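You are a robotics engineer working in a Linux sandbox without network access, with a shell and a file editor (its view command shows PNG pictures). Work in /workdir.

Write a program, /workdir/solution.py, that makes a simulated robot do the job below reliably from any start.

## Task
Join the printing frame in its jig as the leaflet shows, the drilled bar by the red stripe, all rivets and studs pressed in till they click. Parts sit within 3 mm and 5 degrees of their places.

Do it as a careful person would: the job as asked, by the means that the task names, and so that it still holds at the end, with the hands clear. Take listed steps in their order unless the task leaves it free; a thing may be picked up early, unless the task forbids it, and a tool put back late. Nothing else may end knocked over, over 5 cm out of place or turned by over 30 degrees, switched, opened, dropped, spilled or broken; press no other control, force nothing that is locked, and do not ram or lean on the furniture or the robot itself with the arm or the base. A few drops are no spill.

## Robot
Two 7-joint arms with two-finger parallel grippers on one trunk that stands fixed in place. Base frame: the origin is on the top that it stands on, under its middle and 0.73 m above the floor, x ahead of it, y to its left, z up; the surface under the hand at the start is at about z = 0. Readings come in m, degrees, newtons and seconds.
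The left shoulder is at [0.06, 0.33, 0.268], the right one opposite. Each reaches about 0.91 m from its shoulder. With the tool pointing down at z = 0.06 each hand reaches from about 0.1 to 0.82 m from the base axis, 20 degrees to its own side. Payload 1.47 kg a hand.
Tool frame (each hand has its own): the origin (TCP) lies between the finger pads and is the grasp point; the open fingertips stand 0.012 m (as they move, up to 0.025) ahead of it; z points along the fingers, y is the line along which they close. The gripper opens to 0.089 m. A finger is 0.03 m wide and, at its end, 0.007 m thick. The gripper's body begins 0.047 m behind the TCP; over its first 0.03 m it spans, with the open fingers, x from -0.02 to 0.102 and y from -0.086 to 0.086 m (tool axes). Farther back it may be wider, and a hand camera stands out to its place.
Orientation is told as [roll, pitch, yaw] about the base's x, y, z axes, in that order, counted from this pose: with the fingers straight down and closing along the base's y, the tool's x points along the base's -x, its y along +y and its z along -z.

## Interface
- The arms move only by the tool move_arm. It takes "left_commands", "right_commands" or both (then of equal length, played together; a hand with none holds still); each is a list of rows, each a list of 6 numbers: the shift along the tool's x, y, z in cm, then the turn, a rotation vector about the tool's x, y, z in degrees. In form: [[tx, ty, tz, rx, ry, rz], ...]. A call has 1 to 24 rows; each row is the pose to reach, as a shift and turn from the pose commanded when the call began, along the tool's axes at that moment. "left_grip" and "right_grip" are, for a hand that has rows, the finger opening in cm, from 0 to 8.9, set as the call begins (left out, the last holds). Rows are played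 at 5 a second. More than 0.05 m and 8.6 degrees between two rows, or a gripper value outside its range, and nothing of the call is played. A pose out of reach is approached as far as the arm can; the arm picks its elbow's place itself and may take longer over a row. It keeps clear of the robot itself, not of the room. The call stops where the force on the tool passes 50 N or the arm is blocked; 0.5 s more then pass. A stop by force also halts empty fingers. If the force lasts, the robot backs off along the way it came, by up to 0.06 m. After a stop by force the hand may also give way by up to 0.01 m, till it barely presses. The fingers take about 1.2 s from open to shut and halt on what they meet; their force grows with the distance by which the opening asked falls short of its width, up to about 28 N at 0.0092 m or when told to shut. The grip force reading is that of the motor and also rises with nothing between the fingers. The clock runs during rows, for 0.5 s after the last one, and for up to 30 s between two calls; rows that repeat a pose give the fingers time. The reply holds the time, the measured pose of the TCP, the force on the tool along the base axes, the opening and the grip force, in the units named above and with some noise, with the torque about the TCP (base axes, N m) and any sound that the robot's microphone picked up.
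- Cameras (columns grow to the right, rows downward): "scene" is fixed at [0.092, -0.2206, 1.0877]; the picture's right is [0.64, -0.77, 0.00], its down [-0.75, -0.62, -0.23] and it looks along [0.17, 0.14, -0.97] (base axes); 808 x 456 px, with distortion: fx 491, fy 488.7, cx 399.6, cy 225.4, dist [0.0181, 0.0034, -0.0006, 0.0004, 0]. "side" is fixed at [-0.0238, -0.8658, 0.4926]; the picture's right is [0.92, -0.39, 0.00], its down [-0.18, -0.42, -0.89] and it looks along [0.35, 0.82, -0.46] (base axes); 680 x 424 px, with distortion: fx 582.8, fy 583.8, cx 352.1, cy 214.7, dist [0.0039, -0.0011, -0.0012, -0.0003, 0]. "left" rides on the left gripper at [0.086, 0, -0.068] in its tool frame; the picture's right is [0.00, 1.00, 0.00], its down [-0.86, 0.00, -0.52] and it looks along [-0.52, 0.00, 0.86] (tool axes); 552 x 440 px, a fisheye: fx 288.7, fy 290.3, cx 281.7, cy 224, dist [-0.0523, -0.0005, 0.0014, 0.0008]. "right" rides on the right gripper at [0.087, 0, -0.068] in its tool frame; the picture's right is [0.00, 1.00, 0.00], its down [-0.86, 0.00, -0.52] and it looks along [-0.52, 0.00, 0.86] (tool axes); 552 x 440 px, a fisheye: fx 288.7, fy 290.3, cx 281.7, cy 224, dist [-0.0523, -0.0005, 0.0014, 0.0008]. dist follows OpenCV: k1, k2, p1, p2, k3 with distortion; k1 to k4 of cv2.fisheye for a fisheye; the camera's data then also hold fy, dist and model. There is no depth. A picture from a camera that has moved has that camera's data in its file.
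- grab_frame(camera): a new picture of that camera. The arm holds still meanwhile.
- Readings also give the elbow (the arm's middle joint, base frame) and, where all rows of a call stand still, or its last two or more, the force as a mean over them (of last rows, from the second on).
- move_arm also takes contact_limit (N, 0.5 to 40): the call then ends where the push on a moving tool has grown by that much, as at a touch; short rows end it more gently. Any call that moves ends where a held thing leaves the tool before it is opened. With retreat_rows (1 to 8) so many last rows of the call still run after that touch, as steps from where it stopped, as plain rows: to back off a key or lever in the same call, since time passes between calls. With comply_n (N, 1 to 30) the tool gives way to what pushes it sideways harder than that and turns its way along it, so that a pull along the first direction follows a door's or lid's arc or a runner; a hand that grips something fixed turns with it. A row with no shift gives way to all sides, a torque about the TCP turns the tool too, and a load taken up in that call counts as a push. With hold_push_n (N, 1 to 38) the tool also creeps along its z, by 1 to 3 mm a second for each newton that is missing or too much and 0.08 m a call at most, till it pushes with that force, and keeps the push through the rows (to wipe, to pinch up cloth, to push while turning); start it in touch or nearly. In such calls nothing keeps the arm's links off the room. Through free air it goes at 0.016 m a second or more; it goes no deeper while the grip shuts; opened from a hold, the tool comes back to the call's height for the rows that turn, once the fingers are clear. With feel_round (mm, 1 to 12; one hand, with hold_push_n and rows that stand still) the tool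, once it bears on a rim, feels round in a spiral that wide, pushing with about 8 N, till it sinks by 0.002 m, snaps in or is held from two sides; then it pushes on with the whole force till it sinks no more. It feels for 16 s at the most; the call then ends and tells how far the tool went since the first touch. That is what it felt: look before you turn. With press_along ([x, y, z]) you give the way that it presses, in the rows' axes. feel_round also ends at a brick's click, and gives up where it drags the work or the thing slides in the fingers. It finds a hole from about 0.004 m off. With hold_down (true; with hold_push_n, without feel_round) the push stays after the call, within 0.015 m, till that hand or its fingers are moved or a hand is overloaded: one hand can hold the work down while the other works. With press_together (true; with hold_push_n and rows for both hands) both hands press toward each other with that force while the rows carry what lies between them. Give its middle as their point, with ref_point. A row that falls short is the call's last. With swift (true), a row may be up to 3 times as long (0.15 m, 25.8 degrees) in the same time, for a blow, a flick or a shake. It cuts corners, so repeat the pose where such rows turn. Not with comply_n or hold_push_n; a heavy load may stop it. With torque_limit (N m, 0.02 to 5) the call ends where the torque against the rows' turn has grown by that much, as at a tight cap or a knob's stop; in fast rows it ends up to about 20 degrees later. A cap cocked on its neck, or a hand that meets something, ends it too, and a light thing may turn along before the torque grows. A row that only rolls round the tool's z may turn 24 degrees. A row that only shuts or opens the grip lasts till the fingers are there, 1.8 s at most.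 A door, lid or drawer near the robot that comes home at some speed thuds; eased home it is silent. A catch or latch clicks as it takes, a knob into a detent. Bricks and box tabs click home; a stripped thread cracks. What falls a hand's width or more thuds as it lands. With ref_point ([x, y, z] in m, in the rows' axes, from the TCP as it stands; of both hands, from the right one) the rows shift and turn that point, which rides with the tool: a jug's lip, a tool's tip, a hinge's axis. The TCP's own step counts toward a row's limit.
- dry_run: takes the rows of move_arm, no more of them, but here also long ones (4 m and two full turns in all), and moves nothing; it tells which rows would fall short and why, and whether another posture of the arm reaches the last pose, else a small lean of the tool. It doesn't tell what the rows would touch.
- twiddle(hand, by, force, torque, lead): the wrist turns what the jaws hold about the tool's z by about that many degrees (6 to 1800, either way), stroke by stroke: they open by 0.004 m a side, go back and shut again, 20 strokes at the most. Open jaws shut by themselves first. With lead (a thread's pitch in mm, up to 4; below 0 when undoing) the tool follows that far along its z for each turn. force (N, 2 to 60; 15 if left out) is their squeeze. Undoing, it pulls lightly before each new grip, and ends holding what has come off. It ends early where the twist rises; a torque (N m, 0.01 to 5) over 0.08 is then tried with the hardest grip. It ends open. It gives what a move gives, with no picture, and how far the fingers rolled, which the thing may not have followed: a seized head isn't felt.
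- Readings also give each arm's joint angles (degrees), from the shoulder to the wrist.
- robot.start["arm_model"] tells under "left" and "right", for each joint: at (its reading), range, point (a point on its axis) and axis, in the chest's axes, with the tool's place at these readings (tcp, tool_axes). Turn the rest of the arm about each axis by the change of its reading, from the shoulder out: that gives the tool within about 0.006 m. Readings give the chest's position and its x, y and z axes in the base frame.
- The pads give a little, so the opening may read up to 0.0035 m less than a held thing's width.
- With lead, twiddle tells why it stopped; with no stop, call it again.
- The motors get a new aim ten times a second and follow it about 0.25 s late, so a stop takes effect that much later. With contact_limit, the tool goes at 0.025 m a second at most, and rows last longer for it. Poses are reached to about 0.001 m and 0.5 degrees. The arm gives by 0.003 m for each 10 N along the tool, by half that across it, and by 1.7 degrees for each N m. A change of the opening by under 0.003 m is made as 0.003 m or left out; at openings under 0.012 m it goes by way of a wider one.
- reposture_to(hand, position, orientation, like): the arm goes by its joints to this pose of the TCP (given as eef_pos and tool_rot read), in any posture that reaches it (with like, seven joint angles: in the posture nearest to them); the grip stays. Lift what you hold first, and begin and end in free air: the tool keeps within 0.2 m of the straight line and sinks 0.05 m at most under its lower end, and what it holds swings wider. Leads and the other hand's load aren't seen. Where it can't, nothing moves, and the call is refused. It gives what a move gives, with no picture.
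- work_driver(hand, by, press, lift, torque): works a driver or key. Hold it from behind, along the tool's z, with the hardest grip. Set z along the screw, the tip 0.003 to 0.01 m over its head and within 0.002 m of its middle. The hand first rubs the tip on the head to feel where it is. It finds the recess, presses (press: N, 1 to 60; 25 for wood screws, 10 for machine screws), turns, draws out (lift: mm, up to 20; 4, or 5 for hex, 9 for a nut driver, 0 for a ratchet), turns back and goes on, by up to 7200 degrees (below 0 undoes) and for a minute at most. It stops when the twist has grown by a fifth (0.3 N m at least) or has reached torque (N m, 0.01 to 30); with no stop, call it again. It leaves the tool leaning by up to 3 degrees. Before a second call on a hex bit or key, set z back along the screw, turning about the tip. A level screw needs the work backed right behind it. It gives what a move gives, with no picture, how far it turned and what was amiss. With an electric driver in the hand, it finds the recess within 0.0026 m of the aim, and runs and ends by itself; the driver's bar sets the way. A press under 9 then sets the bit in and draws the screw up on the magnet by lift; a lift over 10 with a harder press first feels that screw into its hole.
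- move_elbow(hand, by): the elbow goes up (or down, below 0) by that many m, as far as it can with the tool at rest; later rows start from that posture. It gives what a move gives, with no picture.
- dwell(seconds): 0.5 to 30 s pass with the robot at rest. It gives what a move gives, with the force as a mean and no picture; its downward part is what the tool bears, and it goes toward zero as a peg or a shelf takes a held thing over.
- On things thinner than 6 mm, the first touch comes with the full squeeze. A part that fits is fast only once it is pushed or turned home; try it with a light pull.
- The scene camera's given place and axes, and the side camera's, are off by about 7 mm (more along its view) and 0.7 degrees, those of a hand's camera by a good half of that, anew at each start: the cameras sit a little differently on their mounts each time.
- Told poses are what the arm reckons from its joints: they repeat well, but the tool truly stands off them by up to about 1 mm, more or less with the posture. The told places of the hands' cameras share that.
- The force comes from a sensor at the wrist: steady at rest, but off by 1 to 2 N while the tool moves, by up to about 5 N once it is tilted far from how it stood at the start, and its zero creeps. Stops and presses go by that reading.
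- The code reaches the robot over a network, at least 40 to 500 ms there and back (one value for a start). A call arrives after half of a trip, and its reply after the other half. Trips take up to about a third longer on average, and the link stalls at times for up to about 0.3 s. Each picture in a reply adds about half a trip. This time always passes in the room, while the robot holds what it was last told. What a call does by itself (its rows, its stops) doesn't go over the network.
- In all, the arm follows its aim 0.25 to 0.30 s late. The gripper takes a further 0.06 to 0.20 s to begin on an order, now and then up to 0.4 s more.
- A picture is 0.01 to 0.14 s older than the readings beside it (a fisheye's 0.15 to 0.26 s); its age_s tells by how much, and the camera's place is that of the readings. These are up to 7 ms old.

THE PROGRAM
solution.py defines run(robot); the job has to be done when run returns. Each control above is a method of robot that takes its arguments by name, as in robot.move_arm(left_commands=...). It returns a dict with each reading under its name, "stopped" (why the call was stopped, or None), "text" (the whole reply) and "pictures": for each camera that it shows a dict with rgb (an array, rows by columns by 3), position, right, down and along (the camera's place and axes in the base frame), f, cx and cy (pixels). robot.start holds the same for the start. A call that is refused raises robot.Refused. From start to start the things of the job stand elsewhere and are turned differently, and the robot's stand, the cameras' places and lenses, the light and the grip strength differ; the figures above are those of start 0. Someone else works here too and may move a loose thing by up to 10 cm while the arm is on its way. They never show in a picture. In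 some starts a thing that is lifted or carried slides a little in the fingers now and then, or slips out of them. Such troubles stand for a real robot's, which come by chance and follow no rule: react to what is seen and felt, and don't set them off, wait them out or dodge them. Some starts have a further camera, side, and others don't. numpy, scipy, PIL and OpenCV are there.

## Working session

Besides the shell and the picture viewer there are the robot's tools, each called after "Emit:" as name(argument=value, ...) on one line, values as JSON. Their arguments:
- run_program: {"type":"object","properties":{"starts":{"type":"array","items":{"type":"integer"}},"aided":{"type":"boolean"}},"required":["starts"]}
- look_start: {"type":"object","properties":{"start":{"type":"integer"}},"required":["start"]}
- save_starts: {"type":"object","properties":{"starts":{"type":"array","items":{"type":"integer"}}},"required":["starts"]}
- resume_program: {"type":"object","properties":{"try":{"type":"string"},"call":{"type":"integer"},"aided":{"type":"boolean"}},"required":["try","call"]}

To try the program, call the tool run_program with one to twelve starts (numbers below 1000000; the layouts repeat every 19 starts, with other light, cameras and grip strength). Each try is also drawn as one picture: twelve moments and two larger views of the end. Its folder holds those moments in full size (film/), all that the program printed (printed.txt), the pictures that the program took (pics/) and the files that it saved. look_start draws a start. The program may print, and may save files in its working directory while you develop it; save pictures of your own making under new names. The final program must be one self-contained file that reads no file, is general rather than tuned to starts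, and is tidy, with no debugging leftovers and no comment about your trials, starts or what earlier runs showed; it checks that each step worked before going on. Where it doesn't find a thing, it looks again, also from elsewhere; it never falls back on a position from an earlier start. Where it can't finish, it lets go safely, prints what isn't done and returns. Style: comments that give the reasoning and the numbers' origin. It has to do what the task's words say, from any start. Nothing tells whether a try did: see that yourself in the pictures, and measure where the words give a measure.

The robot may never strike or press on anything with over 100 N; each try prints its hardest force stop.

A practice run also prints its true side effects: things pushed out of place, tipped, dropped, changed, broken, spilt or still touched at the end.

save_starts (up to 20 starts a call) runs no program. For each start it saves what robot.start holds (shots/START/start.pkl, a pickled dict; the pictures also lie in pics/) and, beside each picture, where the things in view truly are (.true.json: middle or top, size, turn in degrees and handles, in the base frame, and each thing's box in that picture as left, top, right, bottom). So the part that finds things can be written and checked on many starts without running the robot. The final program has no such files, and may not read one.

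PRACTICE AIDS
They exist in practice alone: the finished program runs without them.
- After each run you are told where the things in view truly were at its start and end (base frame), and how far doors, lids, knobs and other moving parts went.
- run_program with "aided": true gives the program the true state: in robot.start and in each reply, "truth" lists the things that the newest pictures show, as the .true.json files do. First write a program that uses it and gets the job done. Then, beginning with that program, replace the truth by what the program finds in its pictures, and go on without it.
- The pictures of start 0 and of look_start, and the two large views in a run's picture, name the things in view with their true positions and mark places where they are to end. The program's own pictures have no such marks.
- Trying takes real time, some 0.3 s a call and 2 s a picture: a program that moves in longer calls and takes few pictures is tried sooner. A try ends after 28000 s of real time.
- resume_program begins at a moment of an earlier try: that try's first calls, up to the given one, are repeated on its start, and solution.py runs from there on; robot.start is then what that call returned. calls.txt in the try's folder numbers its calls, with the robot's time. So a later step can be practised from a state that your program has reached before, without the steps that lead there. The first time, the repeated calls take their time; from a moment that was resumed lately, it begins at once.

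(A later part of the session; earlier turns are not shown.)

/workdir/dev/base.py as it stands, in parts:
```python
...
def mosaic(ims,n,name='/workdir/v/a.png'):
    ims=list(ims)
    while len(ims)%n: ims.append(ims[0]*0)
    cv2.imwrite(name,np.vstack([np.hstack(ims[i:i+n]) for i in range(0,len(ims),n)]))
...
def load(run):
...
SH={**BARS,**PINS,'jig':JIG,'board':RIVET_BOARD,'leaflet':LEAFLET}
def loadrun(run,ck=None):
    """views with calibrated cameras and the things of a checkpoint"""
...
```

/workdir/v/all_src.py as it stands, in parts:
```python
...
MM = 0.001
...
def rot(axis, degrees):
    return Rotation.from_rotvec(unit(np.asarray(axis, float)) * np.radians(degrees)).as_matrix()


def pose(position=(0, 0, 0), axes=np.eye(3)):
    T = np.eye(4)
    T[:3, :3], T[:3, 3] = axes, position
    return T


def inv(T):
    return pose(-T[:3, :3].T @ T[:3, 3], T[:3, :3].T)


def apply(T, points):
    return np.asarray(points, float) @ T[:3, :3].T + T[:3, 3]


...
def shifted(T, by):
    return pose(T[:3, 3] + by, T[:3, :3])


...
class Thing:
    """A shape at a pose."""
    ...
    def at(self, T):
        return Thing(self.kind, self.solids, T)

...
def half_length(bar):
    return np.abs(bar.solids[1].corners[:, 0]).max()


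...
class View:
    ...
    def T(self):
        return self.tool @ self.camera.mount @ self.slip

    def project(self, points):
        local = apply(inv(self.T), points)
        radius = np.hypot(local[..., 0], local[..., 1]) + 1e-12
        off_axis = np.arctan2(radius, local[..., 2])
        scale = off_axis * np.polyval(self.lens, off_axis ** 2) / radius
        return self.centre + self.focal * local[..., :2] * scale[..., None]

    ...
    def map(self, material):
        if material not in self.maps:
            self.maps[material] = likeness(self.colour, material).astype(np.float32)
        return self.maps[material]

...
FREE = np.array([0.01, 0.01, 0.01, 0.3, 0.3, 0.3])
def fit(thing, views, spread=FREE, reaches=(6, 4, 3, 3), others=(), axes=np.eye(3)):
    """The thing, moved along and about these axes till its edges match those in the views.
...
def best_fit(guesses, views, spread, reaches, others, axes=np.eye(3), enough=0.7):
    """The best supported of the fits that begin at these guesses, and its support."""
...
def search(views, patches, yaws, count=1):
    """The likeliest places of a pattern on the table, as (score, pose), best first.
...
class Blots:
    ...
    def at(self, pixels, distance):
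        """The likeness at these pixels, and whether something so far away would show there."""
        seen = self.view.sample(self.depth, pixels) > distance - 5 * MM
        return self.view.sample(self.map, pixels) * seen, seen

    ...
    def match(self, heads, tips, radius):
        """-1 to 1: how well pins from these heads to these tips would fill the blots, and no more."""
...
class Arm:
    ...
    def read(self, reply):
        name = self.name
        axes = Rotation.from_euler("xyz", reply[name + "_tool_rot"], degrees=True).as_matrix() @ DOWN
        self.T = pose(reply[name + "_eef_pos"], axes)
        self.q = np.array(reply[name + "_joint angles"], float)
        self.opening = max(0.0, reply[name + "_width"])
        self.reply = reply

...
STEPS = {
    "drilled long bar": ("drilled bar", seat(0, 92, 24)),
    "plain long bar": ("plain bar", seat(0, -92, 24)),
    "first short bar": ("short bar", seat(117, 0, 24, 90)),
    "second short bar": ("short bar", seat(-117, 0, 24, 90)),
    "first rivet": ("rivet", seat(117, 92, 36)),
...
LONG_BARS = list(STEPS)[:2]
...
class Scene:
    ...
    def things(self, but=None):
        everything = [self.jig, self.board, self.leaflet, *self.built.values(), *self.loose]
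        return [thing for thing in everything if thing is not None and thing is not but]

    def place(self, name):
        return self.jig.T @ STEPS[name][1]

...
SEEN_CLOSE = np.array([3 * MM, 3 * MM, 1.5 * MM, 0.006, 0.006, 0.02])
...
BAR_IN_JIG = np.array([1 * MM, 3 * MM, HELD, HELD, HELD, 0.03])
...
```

View /workdir/v/a.png

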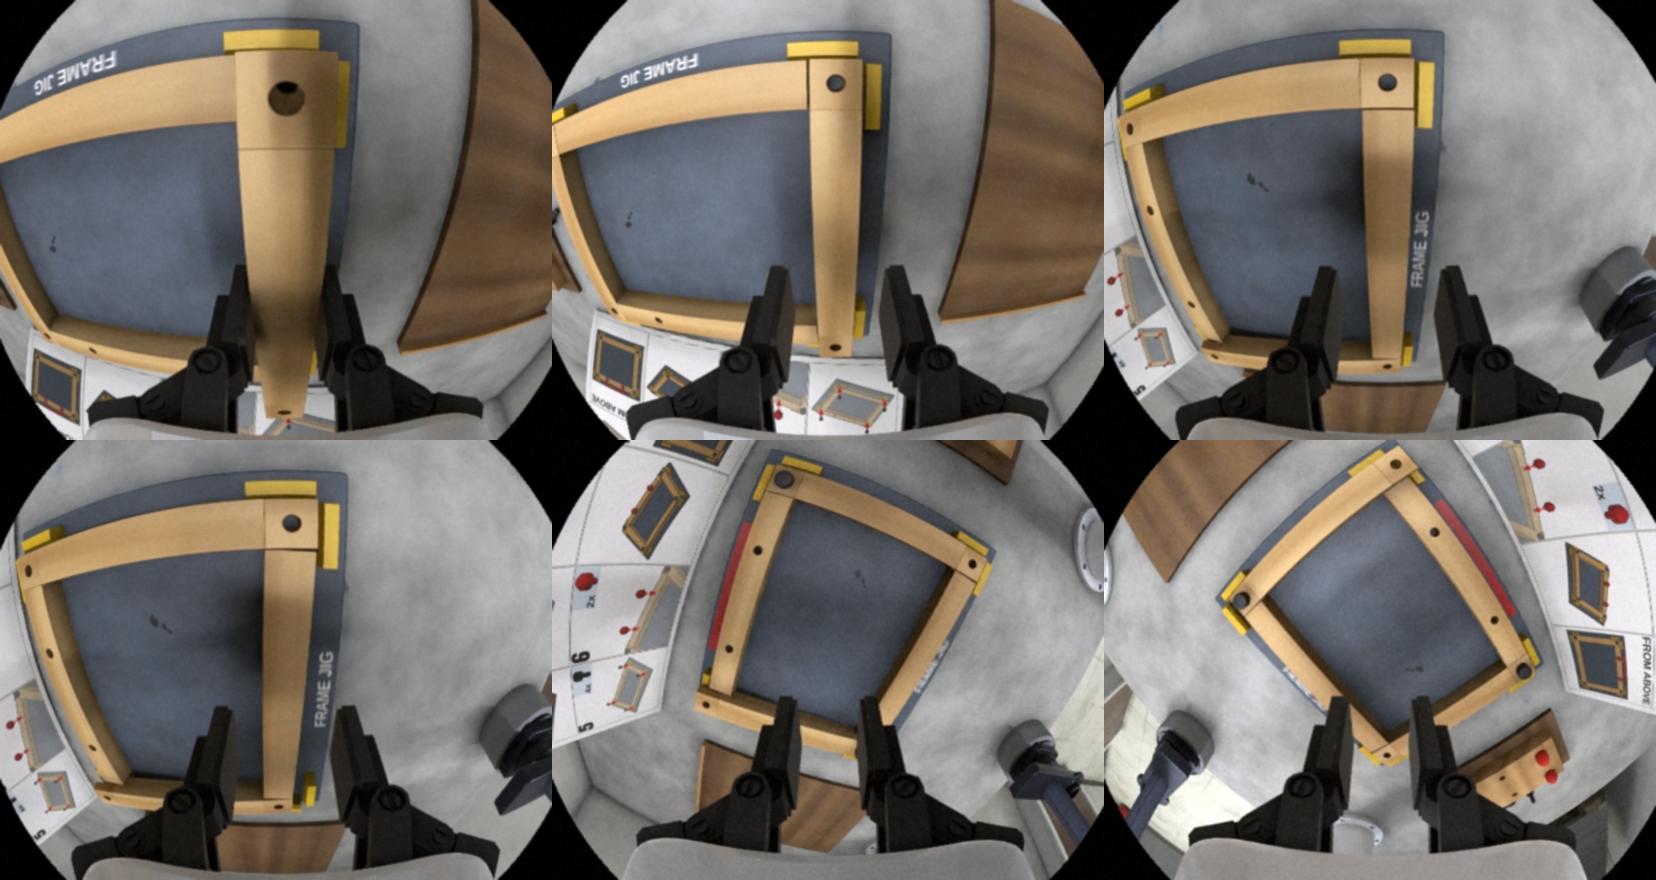

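```bash
cd /workdir && cat > dev/t_s4.py <<'E'
exec(open('dev/base.py').read())
st,V,sc=loadrun('020_start84/',148)
for ks in ((30,31),(54,55,56)):
    vs=[V[k] for k in ks]
    jig=fit(sc.jig,vs,SEEN_CLOSE,(8,5,3,3),sc.things(but=sc.jig))
    for name,bar in sc.built.items():
        oth=[t for t in sc.things(but=bar)]
        G=[bar.at(shifted(bar.T,0.006*Z*abs(a)/3.7)@pose(axes=rot(Y,a))) for a in (0,3.7,-3.7)]
        b,s=best_fit(G,vs,FREE*[.3,.3,.3,.1,.1,.1],(6,4,3,3),oth,enough=1)
        h=half_length(bar)-0.013
        print(ks,name,'%.2f'%s,(apply(inv(jig.T)@b.T,[h*X,-h*X])/MM).round(1).tolist())
P=apply(sc.jig.T,[-0.117,0.092,0.036])
raw=lambda v,k=4,s=520: cv2.getRectSubPix(cv2.resize(np.clip(v.colour[:,:,::-1]*150,0,255).astype(np.uint8),None,fx=k,fy=k,interpolation=cv2.INTER_CUBIC),(s,s),tuple(map(float,(v.project(P)+.5)*k)))
mosaic([raw(V[k]) for k in (30,31,54,55,56,57)],3)
E
python dev/t_s4.py; for r in 013 014 015 016 018 019 020; do grep -h "# [0-9]* down out" runs/${r}*/trace.txt; done | sed 's/.*down out \([-0-9.]*\) aside \([-0-9.]*\) \[\(.*\)\]/\1 \2 \3/' | awk '{print ($1>0?"short":"long"), int($5+100.5)-100}' | sort -k1,1 -k2,2n | uniq -c
```

```text
(30, 31) drilled long bar 0.85 [[-116.1, 91.9, 23.9], [117.9, 91.2, 23.4]]
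(30, 31) plain long bar 0.91 [[-116.8, -92.7, 21.2], [117.2, -92.7, 23.6]]
(30, 31) first short bar 0.90 [[117.6, -92.3, 22.5], [117.4, 91.7, 23.4]]
(30, 31) second short bar 0.84 [[-117.9, -92.5, 24.1], [-117.4, 91.1, 36.7]]
(54, 55, 56) drilled long bar 0.91 [[-116.9, 92.2, 21.8], [117.1, 93.1, 22.4]]
(54, 55, 56) plain long bar 0.94 [[-117.1, -82.3, 23.0], [116.7, -91.6, 23.2]]
(54, 55, 56) first short bar 0.72 [[118.2, -91.5, 23.5], [117.4, 92.5, 22.6]]
(54, 55, 56) second short bar 0.66 [[-117.9, -96.9, 23.6], [-117.2, 86.8, 34.7]]
      6 long -2
     70 long -1
     48 long 0
      1 long 1
      1 long 4
      1 short -2
     80 short -1
     39 short 0
      2 short 1
     10 short 5
      2 short 6
      2 short 7
      2 short 8
      1 short 9
      4 short 10
      5 short 11
      1 short 12
```

View /workdir/v/a.png

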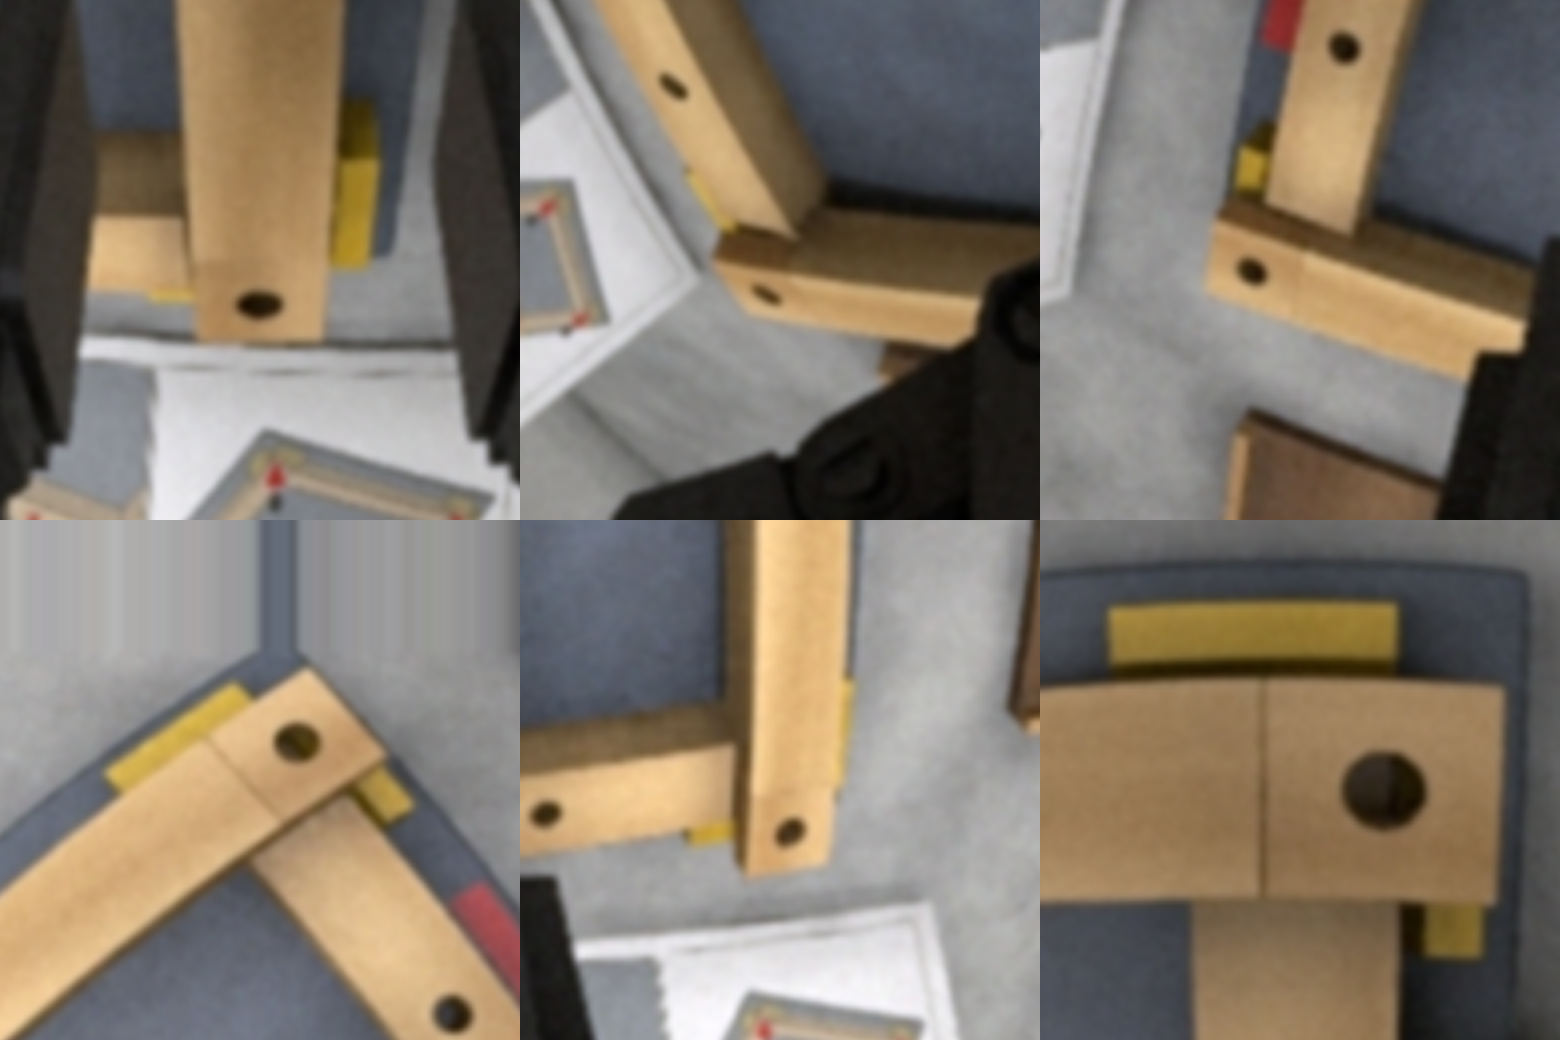

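```bash
cd /workdir && cat > dev/t_s5.py <<'E'
exec(open('dev/base.py').read())
def note(*a): pass
out=[]
for run in sorted(glob.glob('runs/019*')+glob.glob('runs/020*')):
    name=run.split('/')[-1]+'/'
    L=open(run+'/trace.txt').read().split('\n'); pic=None; todo=[]; last=''
    for l in L:
        m=re.match(r'  \[\d+ picture (\d+)',l)
        if m: pic=int(m.group(1))
        m=re.search(r'# (\d+) built (\w+ short bar)',l)
        if m and ' slid ' in last: todo.append((int(m.group(1)),m.group(2),pic))
        if '#' in l and ' jig ' not in l: last=l
    st,C,V=load(name)
    for n,step_,pic in todo:
        if not os.path.exists(f'{run}/ck_{n}.pkl'): continue
        K=pickle.load(open(f'{run}/ck_{n}.pkl','rb'))
        for h in C: C[h].mount=K['arms'][h]['mount']
        up=lambda t: Thing(t[0],SH[t[0]],t[1]); jig=up(K['jig']); B={k:up(t) for k,t in K['built'].items()}; v=V[pic]
        j,_=best_fit([jig],[v],SEEN_CLOSE,(8,5,3,3),list(B.values())); ch=j.T@inv(jig.T)
        B={k:b.at(ch@b.T) for k,b in B.items()}; bar=B.pop(step_); place=j.T@STEPS[step_][1]
        S=[]
        for U in [np.eye(4)]+[pose(6*MM*Z,rot(Y,a)) for a in (3.7,-3.7)]:
            S.append(best_fit([bar.at(place@U@inv(place)@bar.T)],[v],BAR_IN_JIG,(6,4,3),[j,*B.values()],place[:3,:3])[1])
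        ends=[]
        for k in LONG_BARS:
            e=apply(inv(jig.T)@K['built'][k][1],[0.117*X,-0.117*X]); ends.append(e[np.argmax(e[:,0]*STEPS[step_][1][0,3]),1]/MM)
        print(name,step_[:3],np.round(S,2),np.round(ends,1),flush=True)
E
python dev/t_s5.py; grep -A14 "===== second short bar 2" runs/020_start84/trace.txt | grep "#\|picture" | cut -c1-200; grep "#.*   bar" runs/020_start84/trace.txt | sed -n '5,16p' | cut -c1-220
```

```text
019_start66/ fir [0.88 0.58 0.59] [ 92.8 -92.7]
019_start66/ sec [0.88 0.47 0.59] [ 92.9 -92.7]
019_start67/ fir [0.89 0.64 0.63] [ 92.7 -92.8]
019_start67/ sec [0.88 0.6  0.62] [ 92.6 -93.1]
019_start68/ fir [0.9  0.57 0.62] [ 92.9 -92.9]
019_start68/ sec [0.89 0.58 0.51] [ 92.8 -93. ]
019_start69/ fir [0.89 0.6  0.59] [ 92.8 -92.9]
019_start69/ sec [0.89 0.58 0.6 ] [ 92.8 -92.8]
019_start70/ fir [0.91 0.58 0.45] [ 92.7 -93. ]
019_start70/ sec [0.91 0.56 0.54] [ 92.7 -92.7]
019_start71/ fir [0.89 0.61 0.59] [ 92.7 -92.8]
019_start71/ sec [0.89 0.6  0.62] [ 93.  -92.8]
019_start72/ fir [0.89 0.63 0.61] [ 92.6 -93.1]
019_start72/ sec [0.92 0.59 0.53] [ 92.8 -92.8]
019_start73/ fir [0.88 0.64 0.6 ] [ 92.8 -93. ]
019_start73/ sec [0.89 0.64 0.62] [ 92.7 -92.7]
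019_start74/ fir [0.92 0.58 0.51] [ 92.8 -93. ]
019_start74/ sec [0.89 0.6  0.61] [ 92.8 -92.8]
019_start75/ fir [0.91 0.58 0.52] [ 92.8 -93. ]
019_start75/ sec [0.89 0.58 0.62] [ 92.8 -92.8]
019_start76/ fir [0.91 0.54 0.59] [ 92.9 -92.8]
019_start76/ sec [0.89 0.52 0.49] [ 92.7 -93.1]
019_start77/ fir [0.89 0.61 0.6 ] [ 92.9 -93.2]
019_start77/ sec [0.89 0.59 0.61] [ 92.9 -93.3]
020_start78/ fir [0.88 0.57 0.64] [ 92.7 -93. ]
020_start78/ sec [0.88 0.63 0.62] [ 92.7 -92.8]
020_start79/ fir [0.91 0.58 0.53] [ 92.7 -93. ]
020_start79/ sec [0.9  0.61 0.56] [ 92.8 -93.1]
020_start80/ fir [0.89 0.61 0.54] [ 92.8 -93.1]
020_start80/ sec [0.89 0.58 0.6 ] [ 93.1 -92.9]
020_start81/ fir [0.9  0.57 0.59] [ 92.9 -93.1]
020_start81/ sec [0.89 0.59 0.56] [ 92.8 -92.7]
020_start82/ fir [0.9  0.62 0.57] [ 92.9 -93. ]
020_start82/ sec [0.88 0.57 0.61] [ 92.8 -92.8]
020_start83/ fir [0.88 0.61 0.63] [ 92.6 -93.1]
020_start83/ sec [0.89 0.61 0.57] [ 92.8 -92.8]
020_start84/ fir [0.89 0.61 0.59] [ 91.9 -92.9]
020_start84/ sec [0.64 0.57 0.88] [ 92.5 -92.8]
020_start85/ fir [0.9  0.6  0.63] [ 92.5 -92.9]
020_start85/ sec [0.89 0.62 0.59] [ 92.8 -92.9]
020_start86/ fir [0.9  0.64 0.58] [ 92.9 -92.9]
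020_start86/ sec [0.89 0.61 0.59] [ 92.8 -92.8]
020_start87/ fir [0.88 0.61 0.61] [ 92.8 -93. ]
020_start87/ sec [0.89 0.59 0.51] [ 92.7 -93.1]
020_start88/ fir [0.9  0.56 0.61] [ 92.9 -92.9]
020_start88/ sec [0.9  0.59 0.55] [ 92.8 -92.8]
020_start89/ fir [0.9  0.57 0.44] [ 92.8 -93.1]
020_start89/ sec [0.89 0.59 0.61] [ 92.8 -92.8]
  # 467 ===== second short bar 2 t=992
  [470 picture 105 right]
  [473 picture 106 right]
  [476 picture 107 right]
  # 476 built drilled long bar [0.1, 0.9, 0.0, -0.0, -0.0, 180.0] support 0.78
  # 476 built plain long bar [-0.4, -0.9, -0.0, -0.0, -0.0, -180.0] support 0.75
  # 476 built first short bar [0.5, -0.4, 0.0, -0.0, 0.0, -179.8] support 0.78
  # 476 built first rivet [0.2, 0.7, 0.4, -0.4, 0.1, -0.0] support 0.51
  # 338   bar [377.5, 55.1, 24.0, -97.6, 0.7, 0.1] d-2.6 d-1.6 d-4.0 d-1.9 p-0.1 p-0.8 p-1.5 p-1.1 s-0.1 s-0.7 s-0.3 s0.0 0.76 0.52
  # 338   bar [377.5, 55.1, 24.0, -97.6, 0.7, 0.1] d-2.6 d-1.6 d-4.0 d-1.9 p-0.1 p-0.8 p-1.5 p-1.1 s-0.1 s-0.7 s-0.3 s0.0 0.64 0.52
  # 338   bar [358.1, -179.3, 23.1, -0.6, 0.2, 0.2] d-1.5 d-1.5 d-2.0 d-1.5 p-0.8 p-1.0 p-1.3 p-1.0 s2.2 s0.7 s0.8 s-0.0 0.62 0.77
  # 338   bar [450.3, -61.6, 23.7, -127.4, -127.1, 0.3] d3.4 d-0.5 d6.4 d-0.5 p1.3 p1.0 p4.0 p1.0 s2.2 s1.3 s1.9 s0.9 0.57 0.8
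  # 338   bar [264.5, -63.4, 23.9, 0.7, 0.8, 89.9] d0.2 d0.3 d0.7 d0.8 p0.7 p0.6 p1.2 p0.8 s2.1 s1.4 s1.3 s0.5 0.54 0.86
  # 338   bar [377.5, 55.1, 24.0, -97.6, 0.7, 0.1] d-2.6 d-1.6 d-4.0 d-1.9 p-0.1 p-0.8 p-1.5 p-1.1 s-0.1 s-0.7 s-0.3 s0.0 0.47 0.52
  # 338   bar [377.5, 55.1, 24.0, -97.6, 0.7, 0.1] d-2.6 d-1.6 d-4.0 d-1.9 p-0.1 p-0.8 p-1.5 p-1.1 s-0.1 s-0.7 s-0.3 s0.0 0.4 0.52
  # 338   bar [400.4, 55.7, 23.3, -179.7, 0.5, 0.1] d-0.6 d-1.2 d-0.0 d-1.8 p-0.9 p-0.8 p-0.4 p-1.4 s-1.6 s-1.5 s-1.7 s-1.2 0.36 0.51
  # 338   bar [492.7, -83.6, 37.5, -92.0, -34.3, 37.5] d-6.2 d-3.9 d-6.4 d-3.7 p-3.8 p-3.4 p-4.4 p-3.0 0.3 0.15
  # 350   bar [368.0, 56.0, 23.2, -179.9, 0.5, 0.1] d-2.2 d-1.4 d-3.3 d-1.8 p0.3 p-0.5 p-0.8 p-1.0 s0.1 s0.0 s2.3 s0.5 0.74 0.85
  # 350   bar [368.0, 56.0, 23.2, -179.9, 0.5, 0.1] d-2.2 d-1.4 d-3.3 d-1.8 p0.3 p-0.5 p-0.8 p-1.0 s0.1 s0.0 s2.3 s0.5 0.62 0.85
  # 350   bar [263.8, -63.0, 23.5, 2.8, 2.3, 89.8] d0.7 d-0.5 d-0.4 d-0.0 p0.7 p0.3 p-0.4 p0.8 s1.4 s1.1 s0.9 s0.5 0.58 0.73
```

```bash
cd /workdir && cat runs/01[5-9]*/trace.txt runs/020*/trace.txt | grep -o "{[^}]*} .*heard:[^]]*" | sed 's/.*{\([^}]*\)}.*heard:/\1 heard:/' | sed 's/_grip.: [0-9.]*/_grip/' | sort | uniq -c | sort -rn | head; grep -B12 "built drilled long bar" runs/020_start84/trace.txt | head -14 | cut -c1-250; grep -n "def sight_built" -A62 src/g_job.py | sed -n '1,48p'
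```

```text
    190 'hold_push_n': 20 heard: snap
    100 'hold_push_n': 38 heard: snap
      1 'hold_push_n': 4 heard: snap
  # 63 jig [-0.2, -0.1, 0.3, 0.1, -0.0, -0.1] support 0.80
  [64 move l t=133/168 p=[447.8, -22.9, 72.8] r=[0.0, 0.1, -90.3] F=[0.1, 0.0, -0.3] w=26.0/28 q=[34, 22, 9, 115, -5, 43, 136] {'contact_limit': 8} ] err=[-0.2, -0.2, 0.5, -0.0, 0.3, -0.1]
  [65 move l t=139/174 p=[448.8, -23.6, 44.9] r=[0.0, 0.0, -90.3] F=[-1.0, 0.4, 7.4] w=26.0/28 q=[34, 26, 8, 115, -6, 39, 136] {'contact_limit': 8} ] err=[0.0, 0.0, 0.0, 0.0, 0.0, 0.0]
  # 65 down out -1.5 aside 0.0 [-0.7 -0.9 -0.4]
  [66 move l t=141/177 p=[450.0, -23.2, 45.1] r=[0.4, 0.0, -90.3] F=[-1.9, -0.7, 5.4] w=26.0/27 q=[34, 26, 8, 116, -6, 39, 136] {'contact_limit': 8} ] err=[-1.8, -0.5, -0.7, -0.1, -0.1, -0.1]
  # 66 slid [-0.5, -0.5, -0.2, -0.1, 0.1, -0.1]
  [67 move l t=143/179 p=[449.9, -23.0, 45.1] r=[0.5, 0.0, -90.3] F=[0.1, 0.1, 0.3] w=38.4/0 q=[34, 26, 8, 116, -6, 39, 136] {'left_grip': 3.8} ] err=[-1.9, -0.3, -0.7, -0.1, -0.2, -0.1]
  [68 move l t=146/180 p=[448.7, -21.4, 66.4] r=[0.5, 0.0, -90.3] F=[0.3, -0.2, 0.1] w=38.4/0 q=[34, 23, 8, 116, -5, 41, 136] {'contact_limit': 8} ] err=[0.0, 0.0, 0.0, 0.0, 0.0, 0.0]
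  [69 move l t=148/181 p=[449.2, -22.8, 115.3] r=[0.5, 0.5, -89.8] F=[0.1, -0.3, 0.0] w=38.4/0 q=[34, 18, 8, 113, -4, 49, 136]  ] err=[-0.3, -0.1, -0.0, 0.4, -0.2, 0.4]
  [70 dwel r t=149/182 p=[330.1, -440.0, 260.4] r=[0.1, -0.2, -59.9] F=[0.0, -0.1, -0.1] w=88.7/0 q=[6, -41, -22, 144, -15, 75, -127] {'seconds': 0.5} ]
  [71 picture 18 left]
  # 71 jig [-0.2, -0.3, 0.3, 0.1, -0.0, -0.1] support 0.85
  # 71 built drilled long bar [0.3, 0.2, 0.0, 0.0, 0.0, 179.8] support 0.88
--
256:    def sight_built(self, views, jig, name):
257-        """Whether views that show the jig at the pose `jig` show a part in its place; it is measured if so."""
258-        scene = self.scene
259-        part, place, change = scene.built[name], jig @ STEPS[name][1], jig @ inv(scene.jig.T)
260-        others = [thing.at(change @ thing.T) for thing in scene.things(but=part)]
261-        local = inv(place) @ change @ part.T
262-        if part.kind in BARS:
263-            # Only long bars can have slid inward; lengthwise the stops leave 1.3 mm of play.
264-            local[0, 3], inward = 0, -np.sign(STEPS[name][1][1, 3]) * Y
265-            guesses = [part.at(place @ shifted(local, by * MM * inward)) for by in (0, 7, 14)]
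266-            seen, share = best_fit(guesses, views, BAR_IN_JIG, (6, 4, 3), others, place[:3, :3], 0.6)
267-            local = inv(place) @ seen.T
268-            local[0, 3] = np.clip(local[0, 3], -1.3 * MM, 1.3 * MM)
269-        else:
270-            guesses = [part.at(shifted(place, by * MM * Z)) for by in (1, 7, 13)]
271-            seen, share = best_fit(guesses, views, PIN_IN_HOLE, (6, 4, 3), others, enough=0.5)
272-            local = inv(place) @ seen.T
273-        note('built', name, tw(inv(place) @ seen.T), 'support %.2f' % share)
274-        there = share > (0.5 if part.kind in BARS else 0.22)
275-        if there:
276-            scene.built[name] = part.at(scene.place(name) @ local)
277-        return there
278-
279-    def sight_hole(self, view, name):
280-        """The mouth of the hole for a pin, as the arm has to take it in the posture of this view."""
281-        scene = self.scene
282-        jig, place, holes = self.sight_jig(view), scene.place(name), []
283-        for other in scene.pierced(name):
284-            self.sight_built([view], jig, other)
285-            bar = scene.built[other]
286-            marks = apply(bar.T, [solid.middle for solid in bar.solids if solid.marking])
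287-            holes.append(marks[np.linalg.norm(marks - place[:3, 3], axis=1).argmin()])
288-        # At a corner the pin has to pass the holes of two bars.
289-        place[:2, 3] = np.mean(holes, axis=0)[:2]
290-        note('hole', np.round(apply(inv(scene.place(name)), holes) / MM, 1).tolist())
291-        return jig @ inv(scene.jig.T) @ place
292-
293-    def sight_load(self, arm):
294-        """Measures how the held part sits in the fingers, and returns the picture."""
295-        view, load = arm.look(), arm.load
296-        view.held = []
297-        if load.kind in BARS:
298-            slides = [(0, 0, 0), (0, 0, 5), (0, 0, -5), (0, 6, 0), (8, 0, 0), (-8, 0, 0), (0, 0, 11), (0, 0, -11)]
299-            spread, reaches, enough, least = BAR_IN_HAND, (14, 8, 5, 3, 3), 0.6, 0.4
300-        else:
301-            slides = [(0, 0, 0), (3, 0, 0), (-3, 0, 0), (0, 3, 0)]
302-            spread, reaches, enough, least = PIN_IN_HAND, (8, 5, 3, 3), 0.4, 0.15
303-        pad = pose(fingertip(arm.opening) * Z - 8 * MM * Z)  # a part slides on the pads, and pivots there
```

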